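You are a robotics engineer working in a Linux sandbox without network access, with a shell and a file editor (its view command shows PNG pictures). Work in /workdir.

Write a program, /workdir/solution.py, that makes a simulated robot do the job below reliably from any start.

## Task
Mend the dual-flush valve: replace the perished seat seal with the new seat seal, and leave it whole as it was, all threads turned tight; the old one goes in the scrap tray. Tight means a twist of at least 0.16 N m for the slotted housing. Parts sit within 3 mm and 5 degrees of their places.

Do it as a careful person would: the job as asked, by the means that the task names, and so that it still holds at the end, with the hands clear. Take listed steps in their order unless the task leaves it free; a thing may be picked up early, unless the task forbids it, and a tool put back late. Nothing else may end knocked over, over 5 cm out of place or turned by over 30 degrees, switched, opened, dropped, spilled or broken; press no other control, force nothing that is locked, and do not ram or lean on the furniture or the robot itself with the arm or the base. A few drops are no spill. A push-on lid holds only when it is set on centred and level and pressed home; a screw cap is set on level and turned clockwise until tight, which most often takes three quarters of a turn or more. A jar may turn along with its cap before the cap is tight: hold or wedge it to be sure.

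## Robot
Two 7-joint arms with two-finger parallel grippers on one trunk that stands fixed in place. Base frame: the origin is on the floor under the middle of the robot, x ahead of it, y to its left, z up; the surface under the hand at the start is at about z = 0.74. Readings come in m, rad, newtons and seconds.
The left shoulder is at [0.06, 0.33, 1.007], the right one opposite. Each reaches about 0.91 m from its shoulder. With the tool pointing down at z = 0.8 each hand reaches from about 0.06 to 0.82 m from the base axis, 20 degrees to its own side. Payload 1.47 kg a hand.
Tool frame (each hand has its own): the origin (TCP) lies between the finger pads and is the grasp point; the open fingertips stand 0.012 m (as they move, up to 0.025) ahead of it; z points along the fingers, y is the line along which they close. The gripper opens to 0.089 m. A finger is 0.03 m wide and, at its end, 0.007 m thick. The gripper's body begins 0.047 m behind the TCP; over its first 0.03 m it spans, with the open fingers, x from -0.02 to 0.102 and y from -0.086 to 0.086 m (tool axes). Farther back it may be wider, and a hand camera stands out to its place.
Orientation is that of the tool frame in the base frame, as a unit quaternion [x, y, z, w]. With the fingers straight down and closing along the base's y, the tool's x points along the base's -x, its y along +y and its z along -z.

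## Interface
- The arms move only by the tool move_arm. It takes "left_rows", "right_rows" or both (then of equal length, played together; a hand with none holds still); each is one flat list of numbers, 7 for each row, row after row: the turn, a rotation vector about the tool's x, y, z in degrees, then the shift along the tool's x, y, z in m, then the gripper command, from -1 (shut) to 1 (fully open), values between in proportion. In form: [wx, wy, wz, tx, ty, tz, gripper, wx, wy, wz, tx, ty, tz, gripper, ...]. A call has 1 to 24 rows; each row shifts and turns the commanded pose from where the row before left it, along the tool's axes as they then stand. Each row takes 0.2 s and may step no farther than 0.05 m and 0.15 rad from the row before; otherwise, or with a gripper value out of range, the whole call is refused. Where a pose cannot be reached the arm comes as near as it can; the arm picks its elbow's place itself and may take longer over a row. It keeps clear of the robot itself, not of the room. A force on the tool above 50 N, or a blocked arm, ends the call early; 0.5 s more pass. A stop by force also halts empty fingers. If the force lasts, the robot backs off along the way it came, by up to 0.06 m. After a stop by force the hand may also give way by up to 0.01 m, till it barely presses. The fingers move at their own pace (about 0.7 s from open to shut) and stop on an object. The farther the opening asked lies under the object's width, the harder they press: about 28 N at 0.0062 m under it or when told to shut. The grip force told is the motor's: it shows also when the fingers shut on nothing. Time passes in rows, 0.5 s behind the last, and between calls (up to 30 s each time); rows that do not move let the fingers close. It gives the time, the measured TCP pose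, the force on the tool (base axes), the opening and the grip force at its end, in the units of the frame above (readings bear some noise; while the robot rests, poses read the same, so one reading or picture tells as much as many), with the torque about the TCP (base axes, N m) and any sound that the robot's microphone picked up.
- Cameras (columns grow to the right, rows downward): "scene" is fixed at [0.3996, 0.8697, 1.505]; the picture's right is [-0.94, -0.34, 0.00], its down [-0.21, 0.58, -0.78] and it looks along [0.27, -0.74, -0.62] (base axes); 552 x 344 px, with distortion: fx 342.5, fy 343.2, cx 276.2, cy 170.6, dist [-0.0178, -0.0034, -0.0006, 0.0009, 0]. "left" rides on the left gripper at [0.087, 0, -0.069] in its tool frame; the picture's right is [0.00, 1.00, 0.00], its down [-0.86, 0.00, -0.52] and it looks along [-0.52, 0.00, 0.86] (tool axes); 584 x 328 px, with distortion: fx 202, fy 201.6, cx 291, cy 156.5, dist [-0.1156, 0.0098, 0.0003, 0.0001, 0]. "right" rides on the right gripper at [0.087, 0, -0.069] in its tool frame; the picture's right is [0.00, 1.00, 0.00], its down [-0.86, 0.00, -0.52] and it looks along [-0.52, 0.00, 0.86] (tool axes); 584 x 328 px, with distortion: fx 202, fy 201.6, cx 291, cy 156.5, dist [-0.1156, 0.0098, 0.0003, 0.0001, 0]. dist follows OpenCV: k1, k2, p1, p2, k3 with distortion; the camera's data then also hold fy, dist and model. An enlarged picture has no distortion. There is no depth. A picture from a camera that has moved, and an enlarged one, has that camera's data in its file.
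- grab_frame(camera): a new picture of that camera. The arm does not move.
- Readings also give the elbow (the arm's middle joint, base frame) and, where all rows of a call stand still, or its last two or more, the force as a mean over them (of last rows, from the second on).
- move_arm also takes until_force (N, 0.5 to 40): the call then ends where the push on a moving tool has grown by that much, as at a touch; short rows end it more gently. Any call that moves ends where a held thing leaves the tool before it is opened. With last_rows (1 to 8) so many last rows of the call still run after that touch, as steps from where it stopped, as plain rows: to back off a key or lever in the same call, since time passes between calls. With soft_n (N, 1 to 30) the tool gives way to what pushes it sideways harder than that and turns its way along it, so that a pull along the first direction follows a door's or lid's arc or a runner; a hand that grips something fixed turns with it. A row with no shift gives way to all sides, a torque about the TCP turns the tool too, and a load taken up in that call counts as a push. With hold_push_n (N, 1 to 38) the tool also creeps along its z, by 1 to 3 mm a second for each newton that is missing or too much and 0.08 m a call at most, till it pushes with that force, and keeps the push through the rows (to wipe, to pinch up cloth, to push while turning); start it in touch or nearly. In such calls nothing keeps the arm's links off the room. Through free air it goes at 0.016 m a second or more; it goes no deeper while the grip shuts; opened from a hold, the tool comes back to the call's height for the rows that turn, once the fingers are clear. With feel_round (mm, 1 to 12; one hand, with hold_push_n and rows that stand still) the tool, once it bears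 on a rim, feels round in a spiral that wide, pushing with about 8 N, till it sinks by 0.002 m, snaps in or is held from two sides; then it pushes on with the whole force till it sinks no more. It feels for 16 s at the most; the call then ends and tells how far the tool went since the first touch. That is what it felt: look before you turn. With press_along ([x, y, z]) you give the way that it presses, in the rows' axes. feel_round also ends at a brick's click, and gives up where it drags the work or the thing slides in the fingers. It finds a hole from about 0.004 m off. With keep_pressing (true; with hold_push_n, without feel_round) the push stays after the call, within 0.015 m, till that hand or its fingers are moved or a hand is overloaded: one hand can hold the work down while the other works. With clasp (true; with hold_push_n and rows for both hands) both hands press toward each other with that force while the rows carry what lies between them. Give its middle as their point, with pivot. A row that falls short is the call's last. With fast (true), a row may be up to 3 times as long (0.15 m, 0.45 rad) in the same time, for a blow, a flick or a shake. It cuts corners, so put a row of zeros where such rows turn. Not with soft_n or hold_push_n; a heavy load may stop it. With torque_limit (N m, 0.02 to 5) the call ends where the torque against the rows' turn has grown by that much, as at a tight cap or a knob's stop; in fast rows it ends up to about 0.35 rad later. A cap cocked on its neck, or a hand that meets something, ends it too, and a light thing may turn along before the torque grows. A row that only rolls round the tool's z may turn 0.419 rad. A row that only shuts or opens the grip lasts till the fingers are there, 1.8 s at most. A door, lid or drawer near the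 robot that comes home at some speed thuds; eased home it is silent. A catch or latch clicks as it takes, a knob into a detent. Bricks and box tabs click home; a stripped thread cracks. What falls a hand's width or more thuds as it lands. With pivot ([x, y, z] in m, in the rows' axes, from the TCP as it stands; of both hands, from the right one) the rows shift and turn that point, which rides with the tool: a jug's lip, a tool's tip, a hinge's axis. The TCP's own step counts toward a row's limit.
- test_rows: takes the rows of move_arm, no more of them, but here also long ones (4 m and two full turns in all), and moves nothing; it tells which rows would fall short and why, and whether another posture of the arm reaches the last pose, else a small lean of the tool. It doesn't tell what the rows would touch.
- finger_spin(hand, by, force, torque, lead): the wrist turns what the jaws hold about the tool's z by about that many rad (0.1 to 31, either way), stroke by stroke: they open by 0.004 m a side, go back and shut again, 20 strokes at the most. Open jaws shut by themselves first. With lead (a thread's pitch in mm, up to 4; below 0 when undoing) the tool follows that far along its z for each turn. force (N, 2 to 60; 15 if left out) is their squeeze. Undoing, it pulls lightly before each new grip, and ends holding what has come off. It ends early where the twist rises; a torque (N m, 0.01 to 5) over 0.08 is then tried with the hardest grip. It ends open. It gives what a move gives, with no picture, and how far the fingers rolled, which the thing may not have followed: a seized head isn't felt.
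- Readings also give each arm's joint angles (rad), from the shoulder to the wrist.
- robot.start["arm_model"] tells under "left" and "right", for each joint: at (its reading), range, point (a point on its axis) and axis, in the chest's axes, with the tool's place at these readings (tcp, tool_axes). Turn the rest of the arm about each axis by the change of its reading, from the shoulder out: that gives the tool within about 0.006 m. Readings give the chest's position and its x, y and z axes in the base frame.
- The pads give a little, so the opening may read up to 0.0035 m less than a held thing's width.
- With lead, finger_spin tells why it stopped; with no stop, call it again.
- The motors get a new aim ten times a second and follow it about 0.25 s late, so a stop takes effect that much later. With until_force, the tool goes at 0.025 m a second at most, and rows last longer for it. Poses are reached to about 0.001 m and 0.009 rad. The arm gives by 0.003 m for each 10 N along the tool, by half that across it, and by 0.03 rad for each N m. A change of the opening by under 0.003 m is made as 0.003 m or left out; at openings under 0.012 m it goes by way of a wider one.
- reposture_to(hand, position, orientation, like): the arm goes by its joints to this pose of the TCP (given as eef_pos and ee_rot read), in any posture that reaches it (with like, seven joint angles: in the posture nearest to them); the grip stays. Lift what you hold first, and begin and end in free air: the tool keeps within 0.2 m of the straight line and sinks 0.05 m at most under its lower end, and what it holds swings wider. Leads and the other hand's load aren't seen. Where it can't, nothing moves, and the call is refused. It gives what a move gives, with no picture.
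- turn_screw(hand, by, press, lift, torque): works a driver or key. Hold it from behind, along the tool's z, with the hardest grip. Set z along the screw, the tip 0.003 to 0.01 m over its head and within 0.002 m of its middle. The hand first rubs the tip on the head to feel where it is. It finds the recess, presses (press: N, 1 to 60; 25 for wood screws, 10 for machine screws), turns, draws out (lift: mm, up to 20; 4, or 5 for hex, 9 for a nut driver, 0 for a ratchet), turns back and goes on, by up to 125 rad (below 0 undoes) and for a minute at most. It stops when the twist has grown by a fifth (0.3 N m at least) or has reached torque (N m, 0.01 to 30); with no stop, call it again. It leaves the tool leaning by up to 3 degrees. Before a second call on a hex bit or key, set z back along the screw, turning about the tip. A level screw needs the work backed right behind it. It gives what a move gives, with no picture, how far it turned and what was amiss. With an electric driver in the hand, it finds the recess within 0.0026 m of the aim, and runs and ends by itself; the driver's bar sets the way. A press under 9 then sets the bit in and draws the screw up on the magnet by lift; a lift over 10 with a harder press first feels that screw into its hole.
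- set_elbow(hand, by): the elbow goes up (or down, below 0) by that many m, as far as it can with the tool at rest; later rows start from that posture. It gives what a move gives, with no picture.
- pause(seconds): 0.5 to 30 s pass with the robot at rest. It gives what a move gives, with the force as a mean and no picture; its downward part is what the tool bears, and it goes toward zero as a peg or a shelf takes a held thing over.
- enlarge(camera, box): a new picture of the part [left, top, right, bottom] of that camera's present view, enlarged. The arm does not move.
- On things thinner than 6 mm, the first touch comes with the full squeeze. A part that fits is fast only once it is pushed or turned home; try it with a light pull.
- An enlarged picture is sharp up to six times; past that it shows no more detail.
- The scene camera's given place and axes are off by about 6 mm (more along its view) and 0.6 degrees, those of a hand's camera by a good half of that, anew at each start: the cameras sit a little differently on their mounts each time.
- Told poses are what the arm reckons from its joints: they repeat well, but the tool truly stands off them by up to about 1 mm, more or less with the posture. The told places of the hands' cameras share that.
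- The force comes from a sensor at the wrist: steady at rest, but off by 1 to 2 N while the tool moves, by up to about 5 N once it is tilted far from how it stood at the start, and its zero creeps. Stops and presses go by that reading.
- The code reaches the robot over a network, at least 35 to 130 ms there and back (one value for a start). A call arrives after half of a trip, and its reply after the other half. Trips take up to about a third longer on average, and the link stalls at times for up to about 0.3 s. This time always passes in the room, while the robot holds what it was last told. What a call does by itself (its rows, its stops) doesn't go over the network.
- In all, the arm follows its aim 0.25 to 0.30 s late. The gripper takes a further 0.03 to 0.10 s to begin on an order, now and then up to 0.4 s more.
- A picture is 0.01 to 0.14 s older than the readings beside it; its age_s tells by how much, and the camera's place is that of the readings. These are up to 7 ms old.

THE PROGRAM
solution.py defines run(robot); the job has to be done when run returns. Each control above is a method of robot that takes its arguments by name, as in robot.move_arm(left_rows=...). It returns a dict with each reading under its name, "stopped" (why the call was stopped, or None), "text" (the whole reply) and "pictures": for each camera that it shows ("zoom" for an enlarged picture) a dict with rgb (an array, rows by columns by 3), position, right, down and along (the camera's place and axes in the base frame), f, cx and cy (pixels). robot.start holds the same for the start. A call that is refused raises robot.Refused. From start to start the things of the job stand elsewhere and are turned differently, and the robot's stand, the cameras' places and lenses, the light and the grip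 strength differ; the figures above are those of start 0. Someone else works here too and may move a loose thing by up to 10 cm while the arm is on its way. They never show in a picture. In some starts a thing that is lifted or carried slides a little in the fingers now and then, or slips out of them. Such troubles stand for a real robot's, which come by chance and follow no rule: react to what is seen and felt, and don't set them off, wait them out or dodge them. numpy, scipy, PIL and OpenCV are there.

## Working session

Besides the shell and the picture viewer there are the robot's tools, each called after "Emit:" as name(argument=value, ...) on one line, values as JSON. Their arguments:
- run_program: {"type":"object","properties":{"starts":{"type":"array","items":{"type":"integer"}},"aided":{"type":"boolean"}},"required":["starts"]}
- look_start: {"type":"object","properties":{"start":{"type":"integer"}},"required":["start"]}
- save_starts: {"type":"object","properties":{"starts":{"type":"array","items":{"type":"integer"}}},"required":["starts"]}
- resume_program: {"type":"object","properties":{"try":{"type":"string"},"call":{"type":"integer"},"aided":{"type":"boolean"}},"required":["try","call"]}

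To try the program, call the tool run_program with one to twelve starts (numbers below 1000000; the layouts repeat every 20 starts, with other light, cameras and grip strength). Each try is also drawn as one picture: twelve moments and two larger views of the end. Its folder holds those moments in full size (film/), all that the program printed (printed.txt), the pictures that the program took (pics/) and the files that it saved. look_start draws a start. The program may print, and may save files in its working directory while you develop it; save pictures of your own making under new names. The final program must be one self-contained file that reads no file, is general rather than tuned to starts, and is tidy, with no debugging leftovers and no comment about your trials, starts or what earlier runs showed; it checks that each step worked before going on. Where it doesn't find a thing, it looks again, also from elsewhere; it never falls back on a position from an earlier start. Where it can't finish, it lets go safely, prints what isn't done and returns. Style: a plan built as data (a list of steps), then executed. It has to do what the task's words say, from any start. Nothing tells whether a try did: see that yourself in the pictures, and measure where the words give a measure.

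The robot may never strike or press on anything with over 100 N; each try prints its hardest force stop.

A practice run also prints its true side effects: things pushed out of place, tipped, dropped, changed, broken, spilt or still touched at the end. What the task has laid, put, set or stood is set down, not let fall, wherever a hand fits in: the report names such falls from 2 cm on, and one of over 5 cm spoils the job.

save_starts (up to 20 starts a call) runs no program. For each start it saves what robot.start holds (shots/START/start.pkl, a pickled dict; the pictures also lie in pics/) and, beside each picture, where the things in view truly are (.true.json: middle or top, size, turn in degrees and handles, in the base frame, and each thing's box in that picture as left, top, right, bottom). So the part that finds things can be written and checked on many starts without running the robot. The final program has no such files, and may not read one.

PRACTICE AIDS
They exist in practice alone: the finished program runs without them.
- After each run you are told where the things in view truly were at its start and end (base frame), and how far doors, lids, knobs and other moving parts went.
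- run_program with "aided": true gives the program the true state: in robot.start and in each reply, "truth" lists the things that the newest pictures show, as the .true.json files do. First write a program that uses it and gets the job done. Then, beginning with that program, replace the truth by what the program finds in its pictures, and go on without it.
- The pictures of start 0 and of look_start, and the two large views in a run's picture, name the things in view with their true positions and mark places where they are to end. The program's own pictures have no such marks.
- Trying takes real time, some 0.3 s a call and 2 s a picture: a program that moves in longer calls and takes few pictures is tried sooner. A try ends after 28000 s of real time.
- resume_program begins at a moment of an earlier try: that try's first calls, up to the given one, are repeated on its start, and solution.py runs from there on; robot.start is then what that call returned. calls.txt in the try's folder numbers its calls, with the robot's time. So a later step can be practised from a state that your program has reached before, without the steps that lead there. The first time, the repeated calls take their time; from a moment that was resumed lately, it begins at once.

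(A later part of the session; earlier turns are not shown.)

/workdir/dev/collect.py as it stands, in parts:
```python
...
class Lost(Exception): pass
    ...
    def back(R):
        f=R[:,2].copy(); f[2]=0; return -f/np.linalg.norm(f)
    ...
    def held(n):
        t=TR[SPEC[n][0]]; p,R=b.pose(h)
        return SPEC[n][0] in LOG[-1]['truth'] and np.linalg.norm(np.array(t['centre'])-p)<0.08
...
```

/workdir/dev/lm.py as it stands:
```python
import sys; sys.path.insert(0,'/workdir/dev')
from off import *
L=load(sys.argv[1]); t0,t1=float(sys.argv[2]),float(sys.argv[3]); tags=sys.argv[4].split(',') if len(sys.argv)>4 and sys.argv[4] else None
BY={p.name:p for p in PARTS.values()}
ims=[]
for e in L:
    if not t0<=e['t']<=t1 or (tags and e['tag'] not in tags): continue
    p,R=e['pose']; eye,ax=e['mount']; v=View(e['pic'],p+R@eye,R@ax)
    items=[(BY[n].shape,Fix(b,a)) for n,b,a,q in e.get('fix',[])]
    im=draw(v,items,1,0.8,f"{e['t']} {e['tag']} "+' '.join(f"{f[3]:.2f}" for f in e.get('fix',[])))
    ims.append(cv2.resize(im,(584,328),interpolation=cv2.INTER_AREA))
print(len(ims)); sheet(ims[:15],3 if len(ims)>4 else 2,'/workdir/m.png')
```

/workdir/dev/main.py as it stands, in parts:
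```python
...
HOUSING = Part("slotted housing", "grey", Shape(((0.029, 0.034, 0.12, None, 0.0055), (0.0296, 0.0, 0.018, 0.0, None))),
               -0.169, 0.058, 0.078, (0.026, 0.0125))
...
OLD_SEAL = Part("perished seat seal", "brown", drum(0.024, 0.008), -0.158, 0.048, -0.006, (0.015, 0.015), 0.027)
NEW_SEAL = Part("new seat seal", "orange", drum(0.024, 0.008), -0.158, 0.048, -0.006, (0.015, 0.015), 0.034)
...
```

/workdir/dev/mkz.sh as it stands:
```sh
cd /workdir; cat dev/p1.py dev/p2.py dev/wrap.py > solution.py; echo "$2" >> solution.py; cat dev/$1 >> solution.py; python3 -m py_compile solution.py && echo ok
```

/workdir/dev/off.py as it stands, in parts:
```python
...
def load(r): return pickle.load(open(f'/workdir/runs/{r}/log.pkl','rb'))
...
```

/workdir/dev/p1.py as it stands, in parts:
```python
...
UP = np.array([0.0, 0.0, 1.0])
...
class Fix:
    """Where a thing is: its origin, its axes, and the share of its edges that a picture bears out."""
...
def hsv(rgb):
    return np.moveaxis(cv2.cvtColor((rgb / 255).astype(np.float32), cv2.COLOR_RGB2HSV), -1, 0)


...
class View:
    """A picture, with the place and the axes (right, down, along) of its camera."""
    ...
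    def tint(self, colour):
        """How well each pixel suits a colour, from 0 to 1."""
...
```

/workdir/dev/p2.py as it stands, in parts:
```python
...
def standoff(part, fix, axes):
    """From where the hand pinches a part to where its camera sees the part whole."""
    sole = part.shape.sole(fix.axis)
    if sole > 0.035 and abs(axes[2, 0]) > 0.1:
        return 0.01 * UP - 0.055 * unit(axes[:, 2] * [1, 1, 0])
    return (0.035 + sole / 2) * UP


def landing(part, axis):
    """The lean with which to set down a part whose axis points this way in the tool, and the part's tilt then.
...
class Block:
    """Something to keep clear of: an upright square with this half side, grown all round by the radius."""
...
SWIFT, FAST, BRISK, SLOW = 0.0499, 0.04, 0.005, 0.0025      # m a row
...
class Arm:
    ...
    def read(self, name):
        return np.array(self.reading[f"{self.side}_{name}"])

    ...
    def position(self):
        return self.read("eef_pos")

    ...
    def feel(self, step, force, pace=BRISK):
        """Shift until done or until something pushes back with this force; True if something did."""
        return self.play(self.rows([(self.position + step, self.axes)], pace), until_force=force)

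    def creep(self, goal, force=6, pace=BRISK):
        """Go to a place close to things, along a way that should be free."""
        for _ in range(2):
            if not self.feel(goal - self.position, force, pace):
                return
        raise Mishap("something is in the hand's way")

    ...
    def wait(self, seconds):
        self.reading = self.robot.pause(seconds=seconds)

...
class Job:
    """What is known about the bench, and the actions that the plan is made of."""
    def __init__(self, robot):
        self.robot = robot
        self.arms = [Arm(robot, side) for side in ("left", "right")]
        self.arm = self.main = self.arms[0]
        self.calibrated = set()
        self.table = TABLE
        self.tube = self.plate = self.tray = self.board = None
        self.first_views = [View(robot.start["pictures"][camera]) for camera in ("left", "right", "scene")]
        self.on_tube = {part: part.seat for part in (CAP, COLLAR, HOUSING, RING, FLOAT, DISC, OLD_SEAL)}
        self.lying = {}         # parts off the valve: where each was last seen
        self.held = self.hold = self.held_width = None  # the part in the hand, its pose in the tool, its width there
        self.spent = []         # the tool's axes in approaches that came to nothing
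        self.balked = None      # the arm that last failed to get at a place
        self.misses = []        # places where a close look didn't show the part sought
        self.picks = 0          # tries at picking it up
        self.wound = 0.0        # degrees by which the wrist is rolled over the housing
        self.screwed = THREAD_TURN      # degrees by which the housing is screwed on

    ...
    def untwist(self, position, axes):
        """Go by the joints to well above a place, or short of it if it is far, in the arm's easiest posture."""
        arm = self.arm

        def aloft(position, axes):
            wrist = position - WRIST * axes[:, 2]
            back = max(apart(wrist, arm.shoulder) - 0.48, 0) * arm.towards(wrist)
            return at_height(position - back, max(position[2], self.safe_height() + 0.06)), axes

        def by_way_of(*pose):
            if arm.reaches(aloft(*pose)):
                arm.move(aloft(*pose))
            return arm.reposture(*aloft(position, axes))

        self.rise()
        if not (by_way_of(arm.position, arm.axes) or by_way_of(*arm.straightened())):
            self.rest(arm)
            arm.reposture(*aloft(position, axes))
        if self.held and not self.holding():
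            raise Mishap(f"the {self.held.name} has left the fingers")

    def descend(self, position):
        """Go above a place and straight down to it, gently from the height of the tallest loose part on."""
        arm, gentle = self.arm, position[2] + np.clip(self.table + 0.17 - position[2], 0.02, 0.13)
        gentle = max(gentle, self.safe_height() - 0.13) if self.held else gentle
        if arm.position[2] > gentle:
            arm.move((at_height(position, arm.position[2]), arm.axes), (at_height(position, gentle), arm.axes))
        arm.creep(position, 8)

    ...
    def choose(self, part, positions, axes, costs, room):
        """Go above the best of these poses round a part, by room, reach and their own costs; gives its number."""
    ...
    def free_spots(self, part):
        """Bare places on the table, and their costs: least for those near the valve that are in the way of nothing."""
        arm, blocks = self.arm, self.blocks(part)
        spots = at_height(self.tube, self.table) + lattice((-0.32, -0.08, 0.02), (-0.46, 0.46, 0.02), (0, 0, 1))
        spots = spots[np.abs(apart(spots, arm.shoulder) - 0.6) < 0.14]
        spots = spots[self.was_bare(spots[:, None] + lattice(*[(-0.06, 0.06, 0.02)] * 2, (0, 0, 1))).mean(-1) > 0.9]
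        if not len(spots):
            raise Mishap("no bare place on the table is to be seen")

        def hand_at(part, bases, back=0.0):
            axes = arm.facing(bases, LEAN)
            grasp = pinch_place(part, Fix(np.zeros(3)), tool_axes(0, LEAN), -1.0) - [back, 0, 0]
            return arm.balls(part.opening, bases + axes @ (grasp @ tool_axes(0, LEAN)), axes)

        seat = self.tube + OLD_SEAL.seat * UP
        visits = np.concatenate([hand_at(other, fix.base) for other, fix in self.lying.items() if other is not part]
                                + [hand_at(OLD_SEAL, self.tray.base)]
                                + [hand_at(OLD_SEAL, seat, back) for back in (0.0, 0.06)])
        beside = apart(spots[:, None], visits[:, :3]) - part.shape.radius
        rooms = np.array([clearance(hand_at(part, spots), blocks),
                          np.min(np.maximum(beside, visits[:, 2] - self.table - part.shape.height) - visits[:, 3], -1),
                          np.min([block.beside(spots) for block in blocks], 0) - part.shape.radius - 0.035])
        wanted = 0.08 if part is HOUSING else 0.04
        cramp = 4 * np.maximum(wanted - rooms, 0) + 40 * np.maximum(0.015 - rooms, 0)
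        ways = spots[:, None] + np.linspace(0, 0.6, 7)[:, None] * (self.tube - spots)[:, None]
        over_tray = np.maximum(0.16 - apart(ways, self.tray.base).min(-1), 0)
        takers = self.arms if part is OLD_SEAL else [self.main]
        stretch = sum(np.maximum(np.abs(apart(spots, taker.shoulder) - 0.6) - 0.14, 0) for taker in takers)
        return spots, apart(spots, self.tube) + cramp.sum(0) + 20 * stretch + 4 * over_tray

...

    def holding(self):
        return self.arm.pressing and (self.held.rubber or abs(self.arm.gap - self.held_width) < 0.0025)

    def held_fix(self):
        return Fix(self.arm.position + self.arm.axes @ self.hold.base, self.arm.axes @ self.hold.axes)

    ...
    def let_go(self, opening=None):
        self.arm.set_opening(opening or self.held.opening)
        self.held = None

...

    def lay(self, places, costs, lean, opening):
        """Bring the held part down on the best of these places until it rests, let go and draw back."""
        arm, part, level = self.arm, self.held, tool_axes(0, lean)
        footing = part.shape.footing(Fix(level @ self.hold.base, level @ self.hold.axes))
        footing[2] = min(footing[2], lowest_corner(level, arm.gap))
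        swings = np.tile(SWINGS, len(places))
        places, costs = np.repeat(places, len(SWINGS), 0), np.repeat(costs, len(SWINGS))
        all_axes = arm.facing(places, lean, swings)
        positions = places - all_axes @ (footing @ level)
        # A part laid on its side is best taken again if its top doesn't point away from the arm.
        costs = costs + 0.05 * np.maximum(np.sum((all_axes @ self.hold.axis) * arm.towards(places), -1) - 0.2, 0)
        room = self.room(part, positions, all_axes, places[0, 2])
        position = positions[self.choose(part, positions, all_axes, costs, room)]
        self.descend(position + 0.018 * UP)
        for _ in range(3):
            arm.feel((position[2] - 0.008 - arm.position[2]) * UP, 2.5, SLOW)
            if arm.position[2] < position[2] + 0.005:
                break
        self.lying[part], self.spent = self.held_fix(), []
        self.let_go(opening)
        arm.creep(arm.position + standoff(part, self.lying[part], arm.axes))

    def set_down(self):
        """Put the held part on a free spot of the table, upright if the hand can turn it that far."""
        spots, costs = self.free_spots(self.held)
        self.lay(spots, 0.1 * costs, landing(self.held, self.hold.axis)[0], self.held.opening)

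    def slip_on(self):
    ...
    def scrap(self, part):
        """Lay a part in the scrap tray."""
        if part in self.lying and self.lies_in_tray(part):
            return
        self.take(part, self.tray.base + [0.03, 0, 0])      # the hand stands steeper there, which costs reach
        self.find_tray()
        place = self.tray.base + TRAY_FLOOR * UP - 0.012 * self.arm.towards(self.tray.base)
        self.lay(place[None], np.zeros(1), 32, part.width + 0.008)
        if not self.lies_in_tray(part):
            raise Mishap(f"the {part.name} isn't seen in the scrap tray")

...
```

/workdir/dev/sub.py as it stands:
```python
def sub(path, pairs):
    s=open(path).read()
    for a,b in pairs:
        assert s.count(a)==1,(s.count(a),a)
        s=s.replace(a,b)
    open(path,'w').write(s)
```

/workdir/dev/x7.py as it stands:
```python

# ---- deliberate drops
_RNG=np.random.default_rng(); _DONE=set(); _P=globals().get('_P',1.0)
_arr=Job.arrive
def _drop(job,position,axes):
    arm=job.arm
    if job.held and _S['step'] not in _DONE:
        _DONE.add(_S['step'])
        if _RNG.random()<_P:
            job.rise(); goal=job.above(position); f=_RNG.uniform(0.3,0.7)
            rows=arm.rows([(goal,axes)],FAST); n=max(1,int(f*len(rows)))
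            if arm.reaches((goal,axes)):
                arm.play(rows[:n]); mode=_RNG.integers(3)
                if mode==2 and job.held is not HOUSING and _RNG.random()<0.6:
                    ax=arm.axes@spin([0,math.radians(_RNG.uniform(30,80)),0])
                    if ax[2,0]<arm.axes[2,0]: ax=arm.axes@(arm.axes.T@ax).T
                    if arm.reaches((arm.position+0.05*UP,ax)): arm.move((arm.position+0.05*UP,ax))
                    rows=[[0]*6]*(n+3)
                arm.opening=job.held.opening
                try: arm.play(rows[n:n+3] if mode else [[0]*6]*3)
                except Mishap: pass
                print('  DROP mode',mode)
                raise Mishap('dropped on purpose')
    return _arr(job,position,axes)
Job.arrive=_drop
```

```bash
cd /workdir; cat > /tmp/e.py <<'EOF'
import sys; sys.path.insert(0,'dev')
from sub import sub
sub('dev/p2.py',[
("""    def holding(self):
        return""","""    def holding(self):
        if not self.arm.pressing:       # rubber that has just given way leaves the fingers slack for a moment
            self.arm.wait(0.8)
        return"""),
("""        self.picks = 0          # tries at picking it up
""","""        self.picks = 0          # tries at picking it up
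        self.crowded = []       # places where something unknown kept a part from being set down
"""),
("""        arm, blocks = self.arm, self.blocks(part)
        spots =""","""        arm = self.arm
        blocks = self.blocks(part) + [Block(Fix(place), 0.03, self.table + 0.04) for place in self.crowded]
        spots ="""),
('''    def lay(self, places, costs, lean, opening):
        """Bring the held part down on the best of these places until it rests, let go and draw back."""
''','''    def lower(self, places, costs, lean):
        """Bring the held part down over the best of these places until it rests; True if it got all the way."""
'''),
("""        position = positions[self.choose(part, positions, all_axes, costs, room)]
        self.descend(position + 0.018 * UP)
        for _ in range(3):
            arm.feel((position[2] - 0.008 - arm.position[2]) * UP, 2.5, SLOW)
            if arm.position[2] < position[2] + 0.005:
                break
        self.lying[part], self.spent = self.held_fix(), []
        self.let_go(opening)
        arm.creep(arm.position + standoff(part, self.lying[part], arm.axes))
""",'''        best = self.choose(part, positions, all_axes, costs, room)
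        self.crowded.append(places[best])       # until it has proved free
        self.descend(positions[best] + 0.018 * UP)
        for _ in range(3):
            arm.feel((positions[best, 2] - 0.008 - arm.position[2]) * UP, 2.5, SLOW)
            if arm.position[2] < positions[best, 2] + 0.005:
                self.crowded.pop()
                return True
        return False

    def leave(self, opening):
        """Let go of the resting part and draw back."""
        arm, part = self.arm, self.held
        self.lying[part], self.spent = self.held_fix(), []
        self.let_go(opening)
        arm.creep(arm.position + standoff(part, self.lying[part], arm.axes))
'''),
("""        spots, costs = self.free_spots(self.held)
        self.lay(spots, 0.1 * costs, landing(self.held, self.hold.axis)[0], self.held.opening)
""","""        for _ in range(2):      # if it rests too soon at two places, it only hangs lower than it seemed to
            spots, costs = self.free_spots(self.held)
            if self.lower(spots, 0.1 * costs, landing(self.held, self.hold.axis)[0]):
                break
        self.leave(self.held.opening)
"""),
("""        self.lay(place[None], np.zeros(1), 32, part.width + 0.008)
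""","""        self.lower(place[None], np.zeros(1), 32)
        self.leave(part.width + 0.008)
"""),
])
EOF
python3 /tmp/e.py; grep -n "\.lay(\|Job.lay\|'lay'" dev/wrap.py dev/z*.py dev/x7.py; awk 'length>120{print FILENAME": "FNR": "length}' dev/p1.py dev/p2.py; cat dev/mkr.py; cat dev/mkz.sh; cat dev/z2.py
```

```text
dev/wrap.py:57:    print('  choose',a.side,'lay' if j.held else 'pick','at',np.round(P[r][:2]-j.tube[:2],2),'d',round(float(apart(P[r],a.shoulder)),2),'lean',round(math.degrees(math.atan2(-ax[2,0],-ax[2,2]))),'swing',round(a.outward*math.degrees(math.atan2(-side@out,np.cross(out,side)[2]))),'room',_mm(room),'of',_mm(rooms.max()),'cost',round(float(costs[r]),3),'spent',len(j.spent))
dev/z2.py:39:        print('RESULT',k,kind,part.name,'lay',np.round(np.array(t['centre'])-(job.tray.base if kind=='tray' else at_height(job.tube,job.table)),3),t['tilt'],ok,round(_S['t']-t0),'moved',_mm(after-mid))
import pickle,base64,zlib,sys
S=pickle.load(open(f'/workdir/runs/{sys.argv[1]}/states.pkl','rb')); s=[x for x in S if sys.argv[2] in x['title']][0]
for a in s['arms'].values(): a['frame']=dict(a['frame'],rgb=a['frame']['rgb']*0)
R=lambda f:open('/workdir/dev/'+f).read()
open('/workdir/solution.py','w').write(R('p1.py')+R('p2.py')+'\n_RESUME=%r\n'%base64.b64encode(zlib.compress(pickle.dumps(s)))+R('wrap.py')+(R(sys.argv[3]) if len(sys.argv)>3 else ''))
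print(s['title'],'call',s['call'])
cd /workdir; cat dev/p1.py dev/p2.py dev/wrap.py > solution.py; echo "$2" >> solution.py; cat dev/$1 >> solution.py; python3 -m py_compile solution.py && echo ok

# ---- let parts fall into tight places (on purpose)
_RNG=np.random.default_rng()
def _take(job,part): job.take(part,job.tube)
def _down(job):
    if job.held: job.set_down()
def _run(robot):
    job=Job(robot); _S['job']=job
    for step in PLAN[:10]:
        if not attempt(job,*step): return
    parts=[CAP,COLLAR,RING,FLOAT,DISC,CAP,COLLAR,RING]
    def fit_state():
        robot.grab_frame(camera='scene'); return np.array([*_T['scrap tray']['centre'][:2],*_T['repair stand']['centre'][:2],*_T['new seal board']['centre'][:2]])
    for k in range(_N):
        if not parts: break
        part=parts[_RNG.integers(len(parts))]
        if not attempt(job,f'fetch {k}',_take,part): break
        kind=_RNG.choice(_KINDS); r=part.shape.radius
        if kind=='tray' and job.arm.strain(job.tray.base)>0.76: kind='drum'
        if kind=='tray':
            s=_RNG.choice([-1,1],2); loc=s*(0.058-r)*[1,_RNG.choice([1,_RNG.uniform(0,1)])]
            goal=job.tray.base+job.tray.axes@[*_RNG.permutation(loc),0.045]
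        elif kind=='edge':
            th=_RNG.choice([-1,0,0,1])*math.pi/2; u=_RNG.uniform(-0.07,0.07 if th==0 else 0.03); d=0.08+_RNG.uniform(0.2,1.1)*r
            goal=at_height(job.tube,job.table)+([-d,u,0.04] if th==0 else [u,d*np.sign(th),0.06])
        else:
            th=_RNG.uniform(-2.0,2.0); d=0.042+r+_RNG.uniform(0,0.004)+0.016*(abs(abs(th)-1.57)<0.45)
            goal=at_height(job.tube,job.table)+[-d*math.cos(th),d*math.sin(th),0.075 if abs(th)>0.6 else 0.05]
        lean=_RNG.choice([LEAN,LEAN,0,-10]) if kind=='tray' else _RNG.choice([LEAN,LEAN,15])
        axes=job.arm.facing(goal,lean); p=goal-axes@job.hold.base+(0.01 if lean!=LEAN else 0)*UP
        before=fit_state()
        try:
            job.travel(p,axes); job.arm.move((p+0.04*UP,axes)); job.arm.feel(p-job.arm.position,4) and job.arm.feel(p-job.arm.position,4); job.lying[part]=Fix(at_height(goal,job.table)); job.let_go(part.width+0.006); job.regain()
        except Mishap as m:
            print('Trouble (test)',m); job.regain()
        mid=fit_state(); t=dict(_T[part.name]); t0=_S['t']
        ok=attempt(job,f'trial {k} {kind} {part.name}',_take,part)
        after=fit_state()
        print('RESULT',k,kind,part.name,'lay',np.round(np.array(t['centre'])-(job.tray.base if kind=='tray' else at_height(job.tube,job.table)),3),t['tilt'],ok,round(_S['t']-t0),'moved',_mm(after-mid))
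        if not ok: break
        attempt(job,f'down {k}',_down)
```

```bash
cd /workdir; cat > dev/z3.py <<'EOF'

# ---- hide the parked parts from the planner so that parts are set on them
_RNG=np.random.default_rng(); _park=Job.park; _hid=[]
def _p(job,part):
    hide=[p for p in job.lying if p not in (NEW_SEAL,HOUSING,OLD_SEAL,part) and p not in _hid][-1:] if part is not HOUSING or _RNG.random()<0.5 else []
    _hid.extend(hide); saved={p:job.lying.pop(p) for p in hide}; job.crowded=[]
    print('  HIDE',[p.name for p in hide])
    try: _park(job,part)
    finally:
        job.lying.update(saved); print('  CROWDED',len(job.crowded))
PLAN=[(s[0],_p,*s[2:]) if s[1] is _park else s for s in PLAN]
EOF
sh dev/mkz.sh z3.py ""
```

```text
ok
```

Emit:
run_program(starts=[154,155,156,157,158,159], aided=true)

```text
start 154: the program ran to its end; ended at 3330 s after 1365 calls; force stops 0; side effects: none; picture: runs/056_start154/film.png
truly, at the start (base frame, m): new seat seal middle [0.597, 0.277, 0.76], turned -55.0 degrees; stop collar middle [0.61, -0.04, 0.934], turned -90.0 degrees; slotted housing middle [0.61, -0.04, 0.865], turned -90.0 degrees; top cap middle [0.61, -0.04, 0.974], turned -90.0 degrees; perished seat seal middle [0.61, -0.04, 0.825], turned -90.0 degrees; scrap top [0.652, -0.28, 0.744], turned -89.0 degrees
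truly, at the end (base frame, m): lift disc middle [0.61, -0.04, 0.837], turned -90.0 degrees; half-flush float middle [0.61, -0.04, 0.865], turned -90.0 degrees; ballast ring middle [0.61, -0.04, 0.891], turned -90.0 degrees; stop collar middle [0.469, 0.12, 0.749], turned -62.0 degrees; top cap middle [0.432, -0.039, 0.751], turned -80.0 degrees; perished seat seal middle [0.61, -0.04, 0.825], turned -90.0 degrees; scrap top [0.652, -0.28, 0.744], turned -89.0 degrees
Trouble while trying to take off the housing: the slotted housing isn't where it seemed to be
Trouble while trying to take off the housing: the slotted housing isn't where it seemed to be
Trouble while trying to take off the housing: the slotted housing isn't where it seemed to be
Trouble while trying to take off the housing: the slotted housing isn't where it seemed to be
Trouble while trying to take off the housing: the slotted housing is nowhere to be seen
Trouble while trying to take off the housing: the slotted housing isn't where it seemed to be
Trouble while trying to take off the housing: the slotted housing isn't where it seemed to be
Not done: take off the housing; take off the ballast ring; take off the float; take off the lift disc; lay the perished seal in the scrap tray; see that the valve stands

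start 155: the program ran to its end; ended at 794 s after 496 calls; force stops 0; side effects: none; picture: runs/056_start155/film.png
truly, at the start (base frame, m): new seat seal middle [0.664, 0.16, 0.76], turned -109.0 degrees; stop collar middle [0.66, -0.09, 0.934], turned -90.0 degrees; slotted housing middle [0.66, -0.09, 0.865], turned -90.0 degrees; top cap middle [0.66, -0.09, 0.974], turned -90.0 degrees; scrap top [0.686, -0.385, 0.744], turned -80.0 degrees
truly, at the end (base frame, m): new seat seal middle [0.659, -0.09, 0.825], turned -135.0 degrees; stop collar middle [0.661, -0.09, 0.934], turned -93.0 degrees; slotted housing middle [0.66, -0.09, 0.865], turned -68.0 degrees; top cap middle [0.66, -0.09, 0.974], turned -91.0 degrees; perished seat seal middle [0.676, -0.386, 0.748], turned -121.0 degrees; scrap top [0.687, -0.385, 0.744], turned -80.0 degrees
Trouble while trying to fit the ballast ring: the ballast ring isn't where it seemed to be
The valve is mended.

start 156: the program ran to its end; ended at 816 s after 516 calls; force stops 0; side effects: none; picture: runs/056_start156/film.png
truly, at the start (base frame, m): new seat seal middle [0.613, 0.221, 0.76], turned -112.0 degrees; stop collar middle [0.61, -0.09, 0.934], turned -90.0 degrees; slotted housing middle [0.61, -0.09, 0.865], turned -90.0 degrees; top cap middle [0.61, -0.09, 0.974], turned -90.0 degrees; perished seat seal middle [0.61, -0.09, 0.825], turned -90.0 degrees; scrap top [0.605, -0.351, 0.744], turned -94.0 degrees
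truly, at the end (base frame, m): new seat seal middle [0.609, -0.09, 0.825], turned -141.0 degrees; stop collar middle [0.609, -0.09, 0.934], turned -91.0 degrees; slotted housing middle [0.61, -0.09, 0.865], turned -70.0 degrees; top cap middle [0.61, -0.09, 0.974], turned -91.0 degrees; perished seat seal middle [0.596, -0.351, 0.748], turned -119.0 degrees; scrap top [0.605, -0.35, 0.744], turned -94.0 degrees
Trouble while trying to take off the stop collar: something is in the hand's way
The valve is mended.

start 157: the program ran to its end; ended at 903 s after 582 calls; force stops 0; side effects: none; picture: runs/056_start157/film.png
truly, at the start (base frame, m): new seat seal middle [0.696, 0.206, 0.76], turned -103.0 degrees; stop collar middle [0.66, -0.09, 0.934], turned -90.0 degrees; slotted housing middle [0.66, -0.09, 0.865], turned -90.0 degrees; top cap middle [0.66, -0.09, 0.974], turned -90.0 degrees; scrap top [0.647, -0.353, 0.744], turned -95.0 degrees
truly, at the end (base frame, m): new seat seal middle [0.66, -0.09, 0.825], turned -126.0 degrees; stop collar middle [0.66, -0.09, 0.934], turned -80.0 degrees; slotted housing middle [0.66, -0.09, 0.865], turned -71.0 degrees; top cap middle [0.66, -0.09, 0.974], turned -91.0 degrees; perished seat seal middle [0.634, -0.354, 0.748], turned -120.0 degrees; scrap top [0.647, -0.353, 0.744], turned -95.0 degrees
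Trouble while trying to take off the stop collar: something is in the hand's way
Trouble while trying to take off the ballast ring: stopped in row 9 (right hand): the held thing left the tool; the commanded pose is now the measured one
Trouble while trying to take off the lift disc: something is in the hand's way
The valve is mended.

start 158: the program ran to its end; ended at 793 s after 519 calls; force stops 0; side effects: none; picture: runs/056_start158/film.png
truly, at the start (base frame, m): new seat seal middle [0.646, 0.307, 0.76], turned -70.0 degrees; stop collar middle [0.61, 0.01, 0.934], turned -90.0 degrees; slotted housing middle [0.61, 0.01, 0.865], turned -90.0 degrees; top cap middle [0.61, 0.01, 0.974], turned -90.0 degrees; perished seat seal middle [0.61, 0.01, 0.825], turned -90.0 degrees; scrap top [0.594, -0.237, 0.744], turned -67.0 degrees
truly, at the end (base frame, m): new seat seal middle [0.609, 0.01, 0.825], turned -96.0 degrees; stop collar middle [0.61, 0.011, 0.934], turned -91.0 degrees; slotted housing middle [0.61, 0.01, 0.865], turned -68.0 degrees; top cap middle [0.61, 0.01, 0.974], turned -91.0 degrees; perished seat seal middle [0.585, -0.241, 0.748], turned -111.0 degrees; scrap top [0.595, -0.236, 0.744], turned -67.0 degrees
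Trouble while trying to fit the ballast ring: the ballast ring isn't where it seemed to be
The valve is mended.

start 159: the program ran to its end; ended at 811 s after 538 calls; force stops 0; side effects: none; picture: runs/056_start159/film.png
truly, at the start (base frame, m): new seat seal middle [0.658, 0.099, 0.76], turned -81.0 degrees; stop collar middle [0.66, -0.19, 0.934], turned -90.0 degrees; slotted housing middle [0.66, -0.19, 0.865], turned -90.0 degrees; top cap middle [0.66, -0.19, 0.974], turned -90.0 degrees; scrap top [0.641, -0.515, 0.744], turned -76.0 degrees
truly, at the end (base frame, m): new seat seal middle [0.66, -0.189, 0.825], turned -104.0 degrees; stop collar middle [0.66, -0.191, 0.934], turned -142.0 degrees; slotted housing middle [0.66, -0.19, 0.865], turned -68.0 degrees; top cap middle [0.66, -0.19, 0.974], turned -90.0 degrees; perished seat seal middle [0.633, -0.515, 0.748], turned -111.0 degrees; scrap top [0.641, -0.515, 0.744], turned -76.0 degrees
Trouble while trying to take off the stop collar: something is in the hand's way
Trouble while trying to fit the lift disc: the lift disc isn't where it seemed to be
Trouble while trying to fit the stop collar: the stop collar isn't where it seemed to be
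The valve is mended.
```

```bash
cd /workdir; awk '/# take off the housing/,0' runs/056_start154/dev.txt | grep -v NONE | cut -c1-200 | head -30; grep -h "HIDE\|CROWDED" runs/056_start15[5-9]/dev.txt | tr '\n' ' '
```

```text
# take off the housing t=192.0 call=134
  HIDE []
  hand slotted h t=206.7 q=0.78 tilt=0.1 err=[0.5, -0.9, -0.1] T=0 yaw=-74.0
     slide [-0.5, -0.1, 0.9] gap 0.0576 gf 27.6
  choose right lay at [-0.32  0.34] d 0.67 lean 43 swing 16 room 151.3 of 205.1 cost 0.047 spent 1
  CROWDED 0
Trouble while trying to take off the housing: the slotted housing doesn't stand where it was set down
  mouth g=0.94 q=0.88 shift [0.1, 0.3, 0.0] err [0.7, -0.7, 0.4]
  HIDE ['stop collar']
  spot slotted h t=237.6 q=0.52 tilt=180.0 err=[-4.3, -0.6, 0.4] T=0 yaw=-32.0
  exam slotted h t=237.6 q=0.44 tilt=0.0 err=[2.5, -1.7, -2.1] T=0 yaw=-32.0
  choose right pick at [-0.32  0.34] d 0.67 lean 42 swing 16 room 171.3 of 199.4 cost 0.0 spent 1
  CROWDED 0
Trouble while trying to take off the housing: the slotted housing isn't where it seemed to be
  mouth g=0.91 q=0.82 shift [0.1, 0.7, 0.0] err [0.7, -0.4, 0.4]
  HIDE []
  spot slotted h t=260.4 q=0.60 tilt=180.0 err=[-4.4, -2.3, 0.4] T=0 yaw=-32.0
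  exam slotted h t=260.4 q=0.47 tilt=0.0 err=[2.6, -0.3, -2.1] T=0 yaw=-32.0
  COAX False t 260.4
  choose right pick at [-0.32  0.34] d 0.67 lean 42 swing 36 room 173.4 of 197.1 cost 0.0 spent 2
  CROWDED 0
Trouble while trying to take off the housing: the slotted housing isn't where it seemed to be
  mouth g=0.92 q=0.88 shift [0.3, 0.3, -0.0] err [0.9, -0.8, 0.4]
  HIDE []
  spot slotted h t=288.2 q=0.65 tilt=180.0 err=[-4.4, -2.3, 0.4] T=0 yaw=-32.0
  exam slotted h t=288.2 q=0.44 tilt=0.0 err=[2.0, -1.0, -2.0] T=0 yaw=-32.0
  spot slotted h t=303.0 q=0.53 tilt=90.0 err=[19.2, 24.7, -30.0] T=0 yaw=-32.0 ax=-80
  spot slotted h t=318.9 q=0.51 tilt=90.0 err=[393.0, 80.0, -30.0] T=0 yaw=-32.0 ax=80
  spot slotted h t=336.4 q=0.55 tilt=90.0 err=[75.0, -478.7, -12.0] T=0 yaw=-32.0 ax=180
  spot slotted h t=354.0 q=0.53 tilt=90.0 err=[193.3, -458.0, -12.0] T=0 yaw=-32.0 ax=180
  HIDE []   CROWDED 0   HIDE ['top cap']   CROWDED 1   HIDE ['stop collar']   CROWDED 0   HIDE []   CROWDED 0   HIDE ['ballast ring']   CROWDED 1   HIDE ['half-flush float']   CROWDED 2   HIDE []   CROWDED 0   HIDE ['top cap']   CROWDED 1   HIDE []   CROWDED 0   HIDE []   CROWDED 0   HIDE ['stop collar']   CROWDED 1   HIDE ['ballast ring']   CROWDED 2   HIDE ['half-flush float']   CROWDED 0   HIDE []   CROWDED 0   HIDE ['top cap']   CROWDED 1   HIDE []   CROWDED 0   HIDE ['stop collar']   CROWDED 0   HIDE []   CROWDED 0   HIDE []   CROWDED 0   HIDE ['ballast ring']   CROWDED 1   HIDE ['half-flush float']   CROWDED 1   HIDE []   CROWDED 0   HIDE []   CROWDED 0   HIDE ['top cap']   CROWDED 1   HIDE []   CROWDED 0   HIDE ['stop collar']   CROWDED 1   HIDE ['ballast ring']   CROWDED 1   HIDE ['half-flush float']   CROWDED 0   HIDE []   CROWDED 0   HIDE ['top cap']   CROWDED 1   HIDE []   CROWDED 0   HIDE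 ['stop collar']   CROWDED 0   HIDE []   CROWDED 0   HIDE ['ballast ring']   CROWDED 1   HIDE ['half-flush float']   CROWDED 0 
```

```bash
cd /workdir; python3 dev/lm.py 056_start154 205 290 2>&1 | tail -3; sed -n 1,32p runs/056_start154/dev.txt | cut -c1-180
```

```text
15
# find the valve, the new seal and the scrap tray t=0 call=0
  tray ([9.4, -8.3], -1)
  spot new seat  t=10.8 q=0.73 tilt=90.0 err=[-29.4, -15.0, 20.0] T=0 yaw=-55.0 ax=40
  spot new seat  t=10.8 q=0.83 tilt=0.0 err=[-2.2, 2.3, 0.0] T=0 yaw=-55.0
  spot new seat  t=10.8 q=0.61 tilt=90.0 err=[-24.0, -13.3, 20.0] T=0 yaw=-55.0 ax=20
  spot new seat  t=10.8 q=0.87 tilt=90.0 err=[3.4, 12.9, 20.0] T=0 yaw=-55.0 ax=60
  plate 0
  tube err [0.6, -1.1, 0.4] right
# take off the top cap t=20.6 call=21
  HIDE []
   ! t=32.4 ['heard: pop']
  hand top cap t=34.1 q=0.88 tilt=0.1 err=[0.2, -0.4, 0.3] T=0 yaw=-90.0
     slide [-0.9, -0.0, -0.1] gap 0.0304 gf 27.2
  choose right lay at [-0.18 -0.  ] d 0.47 lean 42 swing 16 room 67.5 of 226.7 cost 0.018 spent 1
  near top cap t=51.0 q=0.93 tilt=0.0 err=[0.2, -0.3, 0.9] T=0 yaw=-80.0
  CROWDED 0
# take off the stop collar t=51.0 call=41
  HIDE ['top cap']
  hand stop coll t=64.5 q=0.89 tilt=0.2 err=[0.5, -0.9, -0.1] T=0 yaw=-90.0
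     slide [-0.2, -0.0, 0.3] gap 0.0372 gf 28.2
  choose right lay at [-0.18 -0.  ] d 0.47 lean 42 swing 16 room 67.4 of 227.0 cost 0.018 spent 1
  CROWDED 1
Trouble while trying to take off the stop collar: something is in the hand's way
  LOSS stop collar t 79.9 hand at [-0.18   0.001  0.022] now (array([-0.181,  0.001,  0.031]), 0) True
  hand stop coll t=85.2 q=0.80 tilt=0.2 err=[0.4, -0.4, 0.0] T=0 yaw=-80.0
     slide [0.0, 0.0, 0.4] gap 0.0372 gf 28.2
  choose right lay at [-0.16  0.18] d 0.61 lean 42 swing 8 room 49.4 of 209.9 cost 0.024 spent 2
  mouth g=0.94 q=0.85 shift [0.1, 0.4, 0.0] err [0.7, -0.7, 0.4]
  HIDE []
  spot stop coll t=106.4 q=0.67 tilt=0.0 err=[1.5, -0.4, 0.4] T=0 yaw=-59.0
  exam stop coll t=106.4 q=0.70 tilt=0.0 err=[1.2, -1.3, -0.1] T=0 yaw=-59.0
  choose right pick at [-0.16  0.18] d 0.61 lean 42 swing 16 room 64.1 of 85.5 cost 0.0 spent 1
```

View /workdir/m.png

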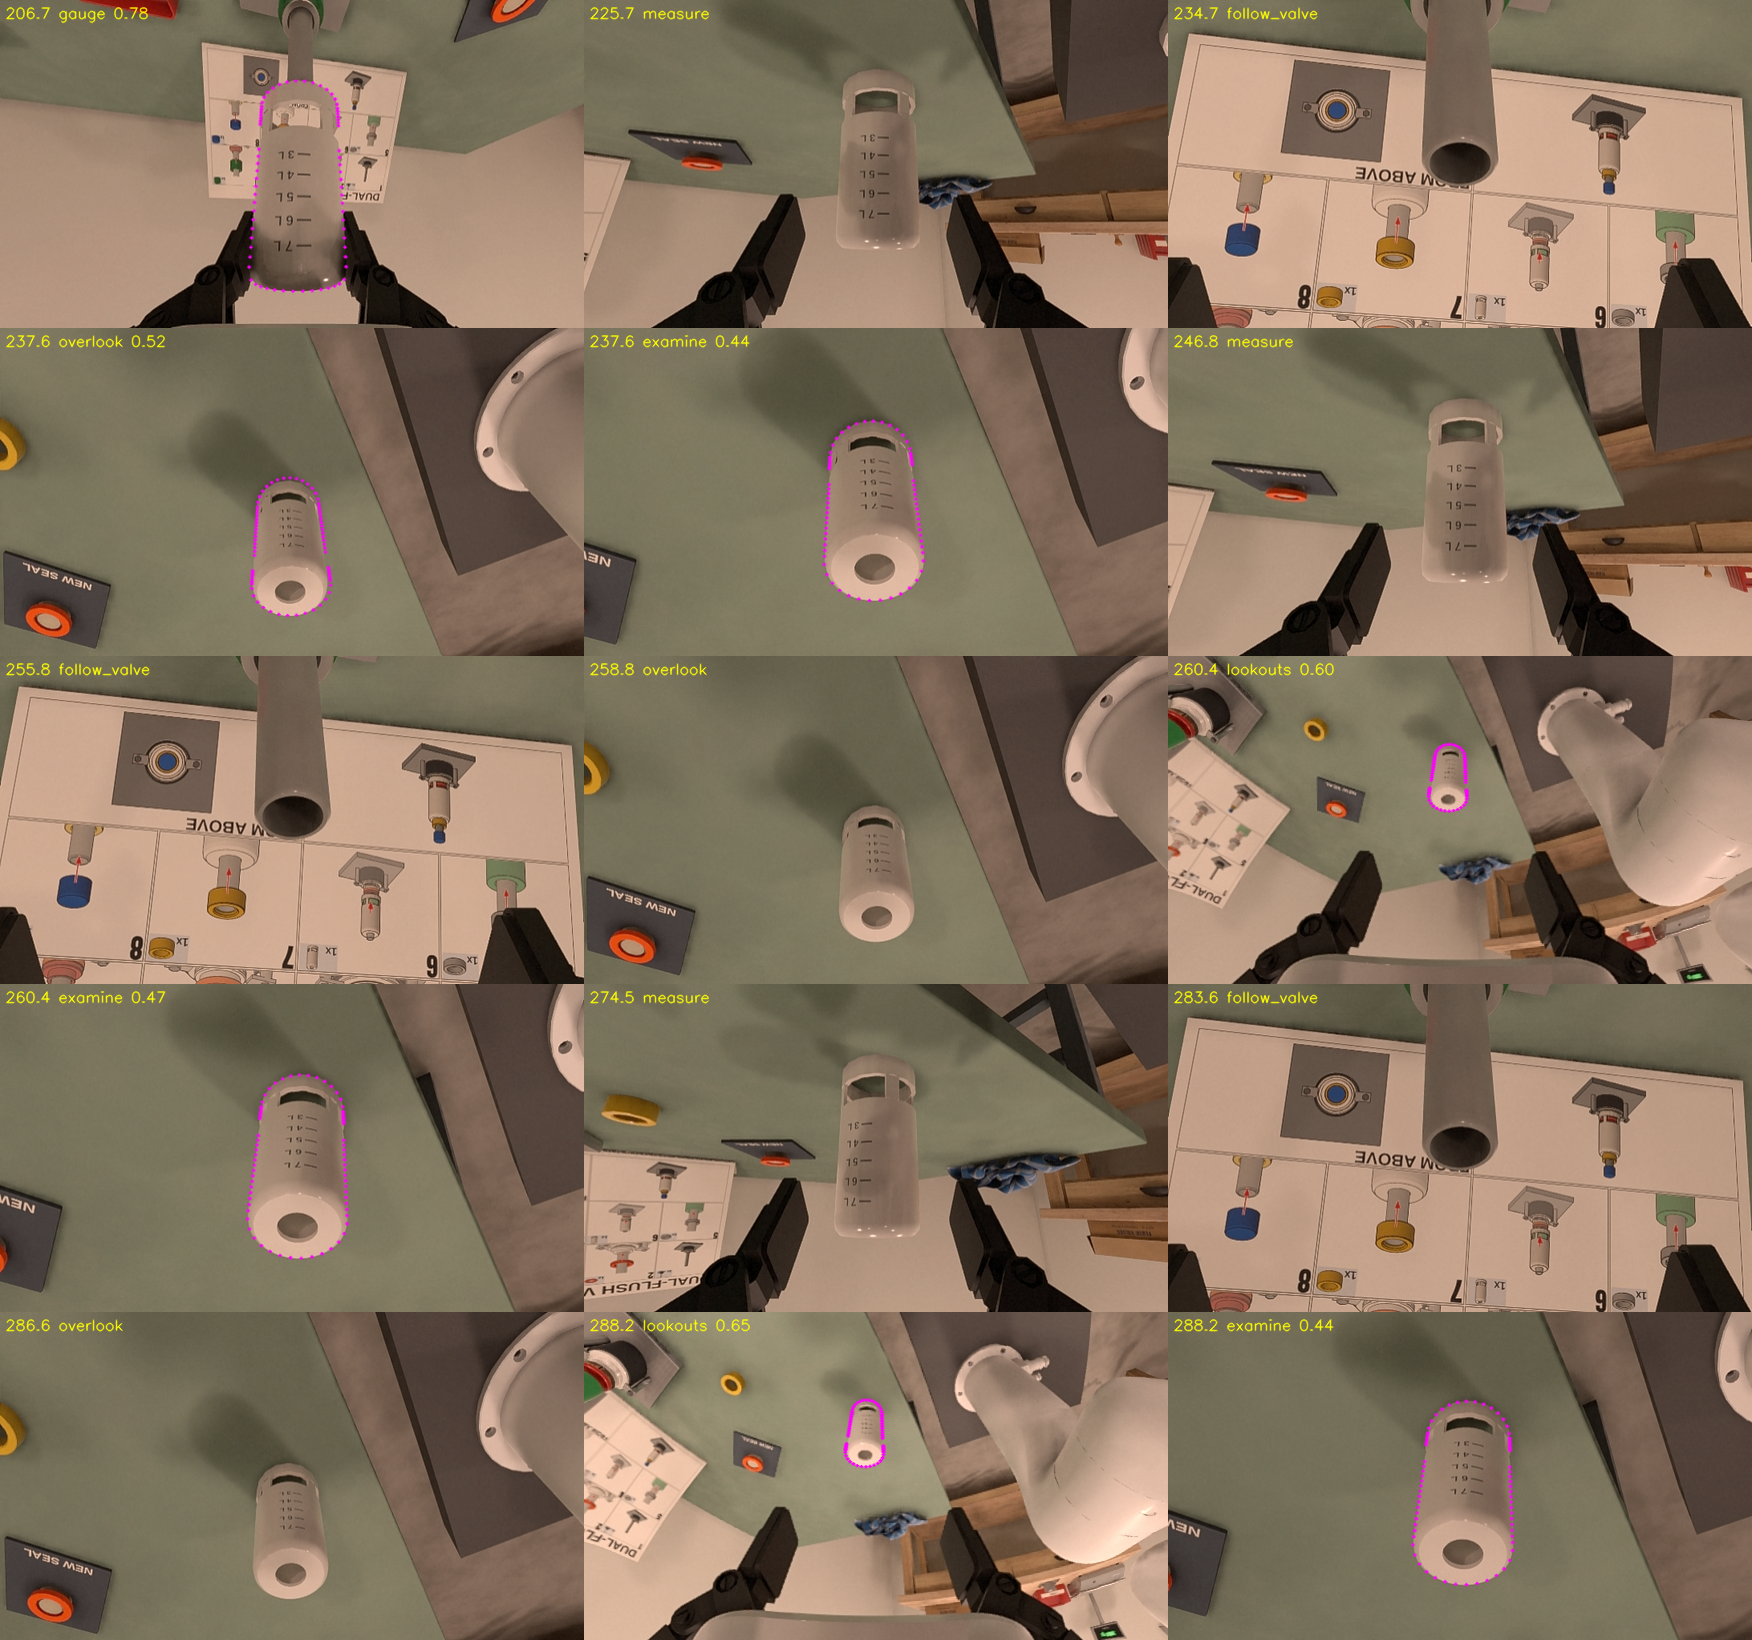

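```bash
cd /workdir; ls shots | wc -l; cat > /tmp/c.py <<'EOF'
import sys,pickle,numpy as np,cv2
sys.path.insert(0,'dev')
exec(open('dev/p1.py').read())
L=pickle.load(open('runs/056_start154/log.pkl','rb'))
ims=[]
for e in L:
    if e['t'] in (225.7,237.6,246.8) :
        v=View(e['pic'])
        r,g,b=np.moveaxis(np.log(v.smooth+3),-1,0); gr=g-(r+b)/2; h,s,val=hsv(v.smooth)
        bare=(gr>0.1)&(s<0.33)&(val>0.18)
        print(e['t'],e['tag'],'bare',bare.mean().round(2),'usual',np.median(gr[bare]) if bare.any() else None)
        for nm,(x,y) in dict(h1=(280,170),h2=(305,200),tab=(150,60),tab2=(120,100),wall=(80,220)).items():
            print('   ',nm,v.smooth[y,x].round(),'gr',gr[y,x].round(3),'rb',(r-b)[y,x].round(2),'sat',s[y,x].round(2))
        ims.append(np.hstack([e['pic']['rgb'],np.dstack([v.tint('grey')*255]*3),np.dstack([v.tint('table')*255]*3)]).astype(np.uint8))
cv2.imwrite('m.png',np.vstack(ims)[...,::-1])
EOF
python3 /tmp/c.py
```

```text
20
225.7 measure bare 0.29 usual 0.11370516
    h1 [76. 58. 43.] gr 0.018 rb 0.53 sat 0.43
    h2 [93. 72. 58.] gr -0.013 rb 0.46 sat 0.38
    tab [101.  95.  71.] gr 0.113 rb 0.33 sat 0.29
    tab2 [98. 94. 71.] gr 0.118 rb 0.32 sat 0.28
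    wall [144. 116.  94.] gr -0.003 rb 0.41 sat 0.34
237.6 overlook bare 0.49 usual 0.1123209
    h1 [38. 29. 18.] gr 0.094 rb 0.66 sat 0.52
    h2 [115.  91.  74.] gr -0.017 rb 0.43 sat 0.36
    tab [98. 92. 70.] gr 0.104 rb 0.33 sat 0.29
    tab2 [108.  99.  76.] gr 0.09 rb 0.33 sat 0.29
    wall [103.  98.  74.] gr 0.111 rb 0.33 sat 0.29
237.6 examine bare 0.55 usual 0.11200285
    h1 [130. 105.  84.] gr 0.003 rb 0.42 sat 0.35
    h2 [145. 114.  94.] gr -0.024 rb 0.42 sat 0.35
    tab [88. 84. 62.] gr 0.129 rb 0.34 sat 0.3
    tab2 [106. 101.  76.] gr 0.112 rb 0.32 sat 0.29
    wall [102.  97.  73.] gr 0.116 rb 0.33 sat 0.29
246.8 measure bare 0.29 usual 0.113263845
    h1 [121.  98.  78.] gr 0.006 rb 0.42 sat 0.35
    h2 [98. 77. 62.] gr -0.019 rb 0.44 sat 0.37
    tab [107. 102.  76.] gr 0.117 rb 0.33 sat 0.29
    tab2 [107. 102.  77.] gr 0.114 rb 0.32 sat 0.28
    wall [153. 123. 100.] gr -0.005 rb 0.42 sat 0.35
```

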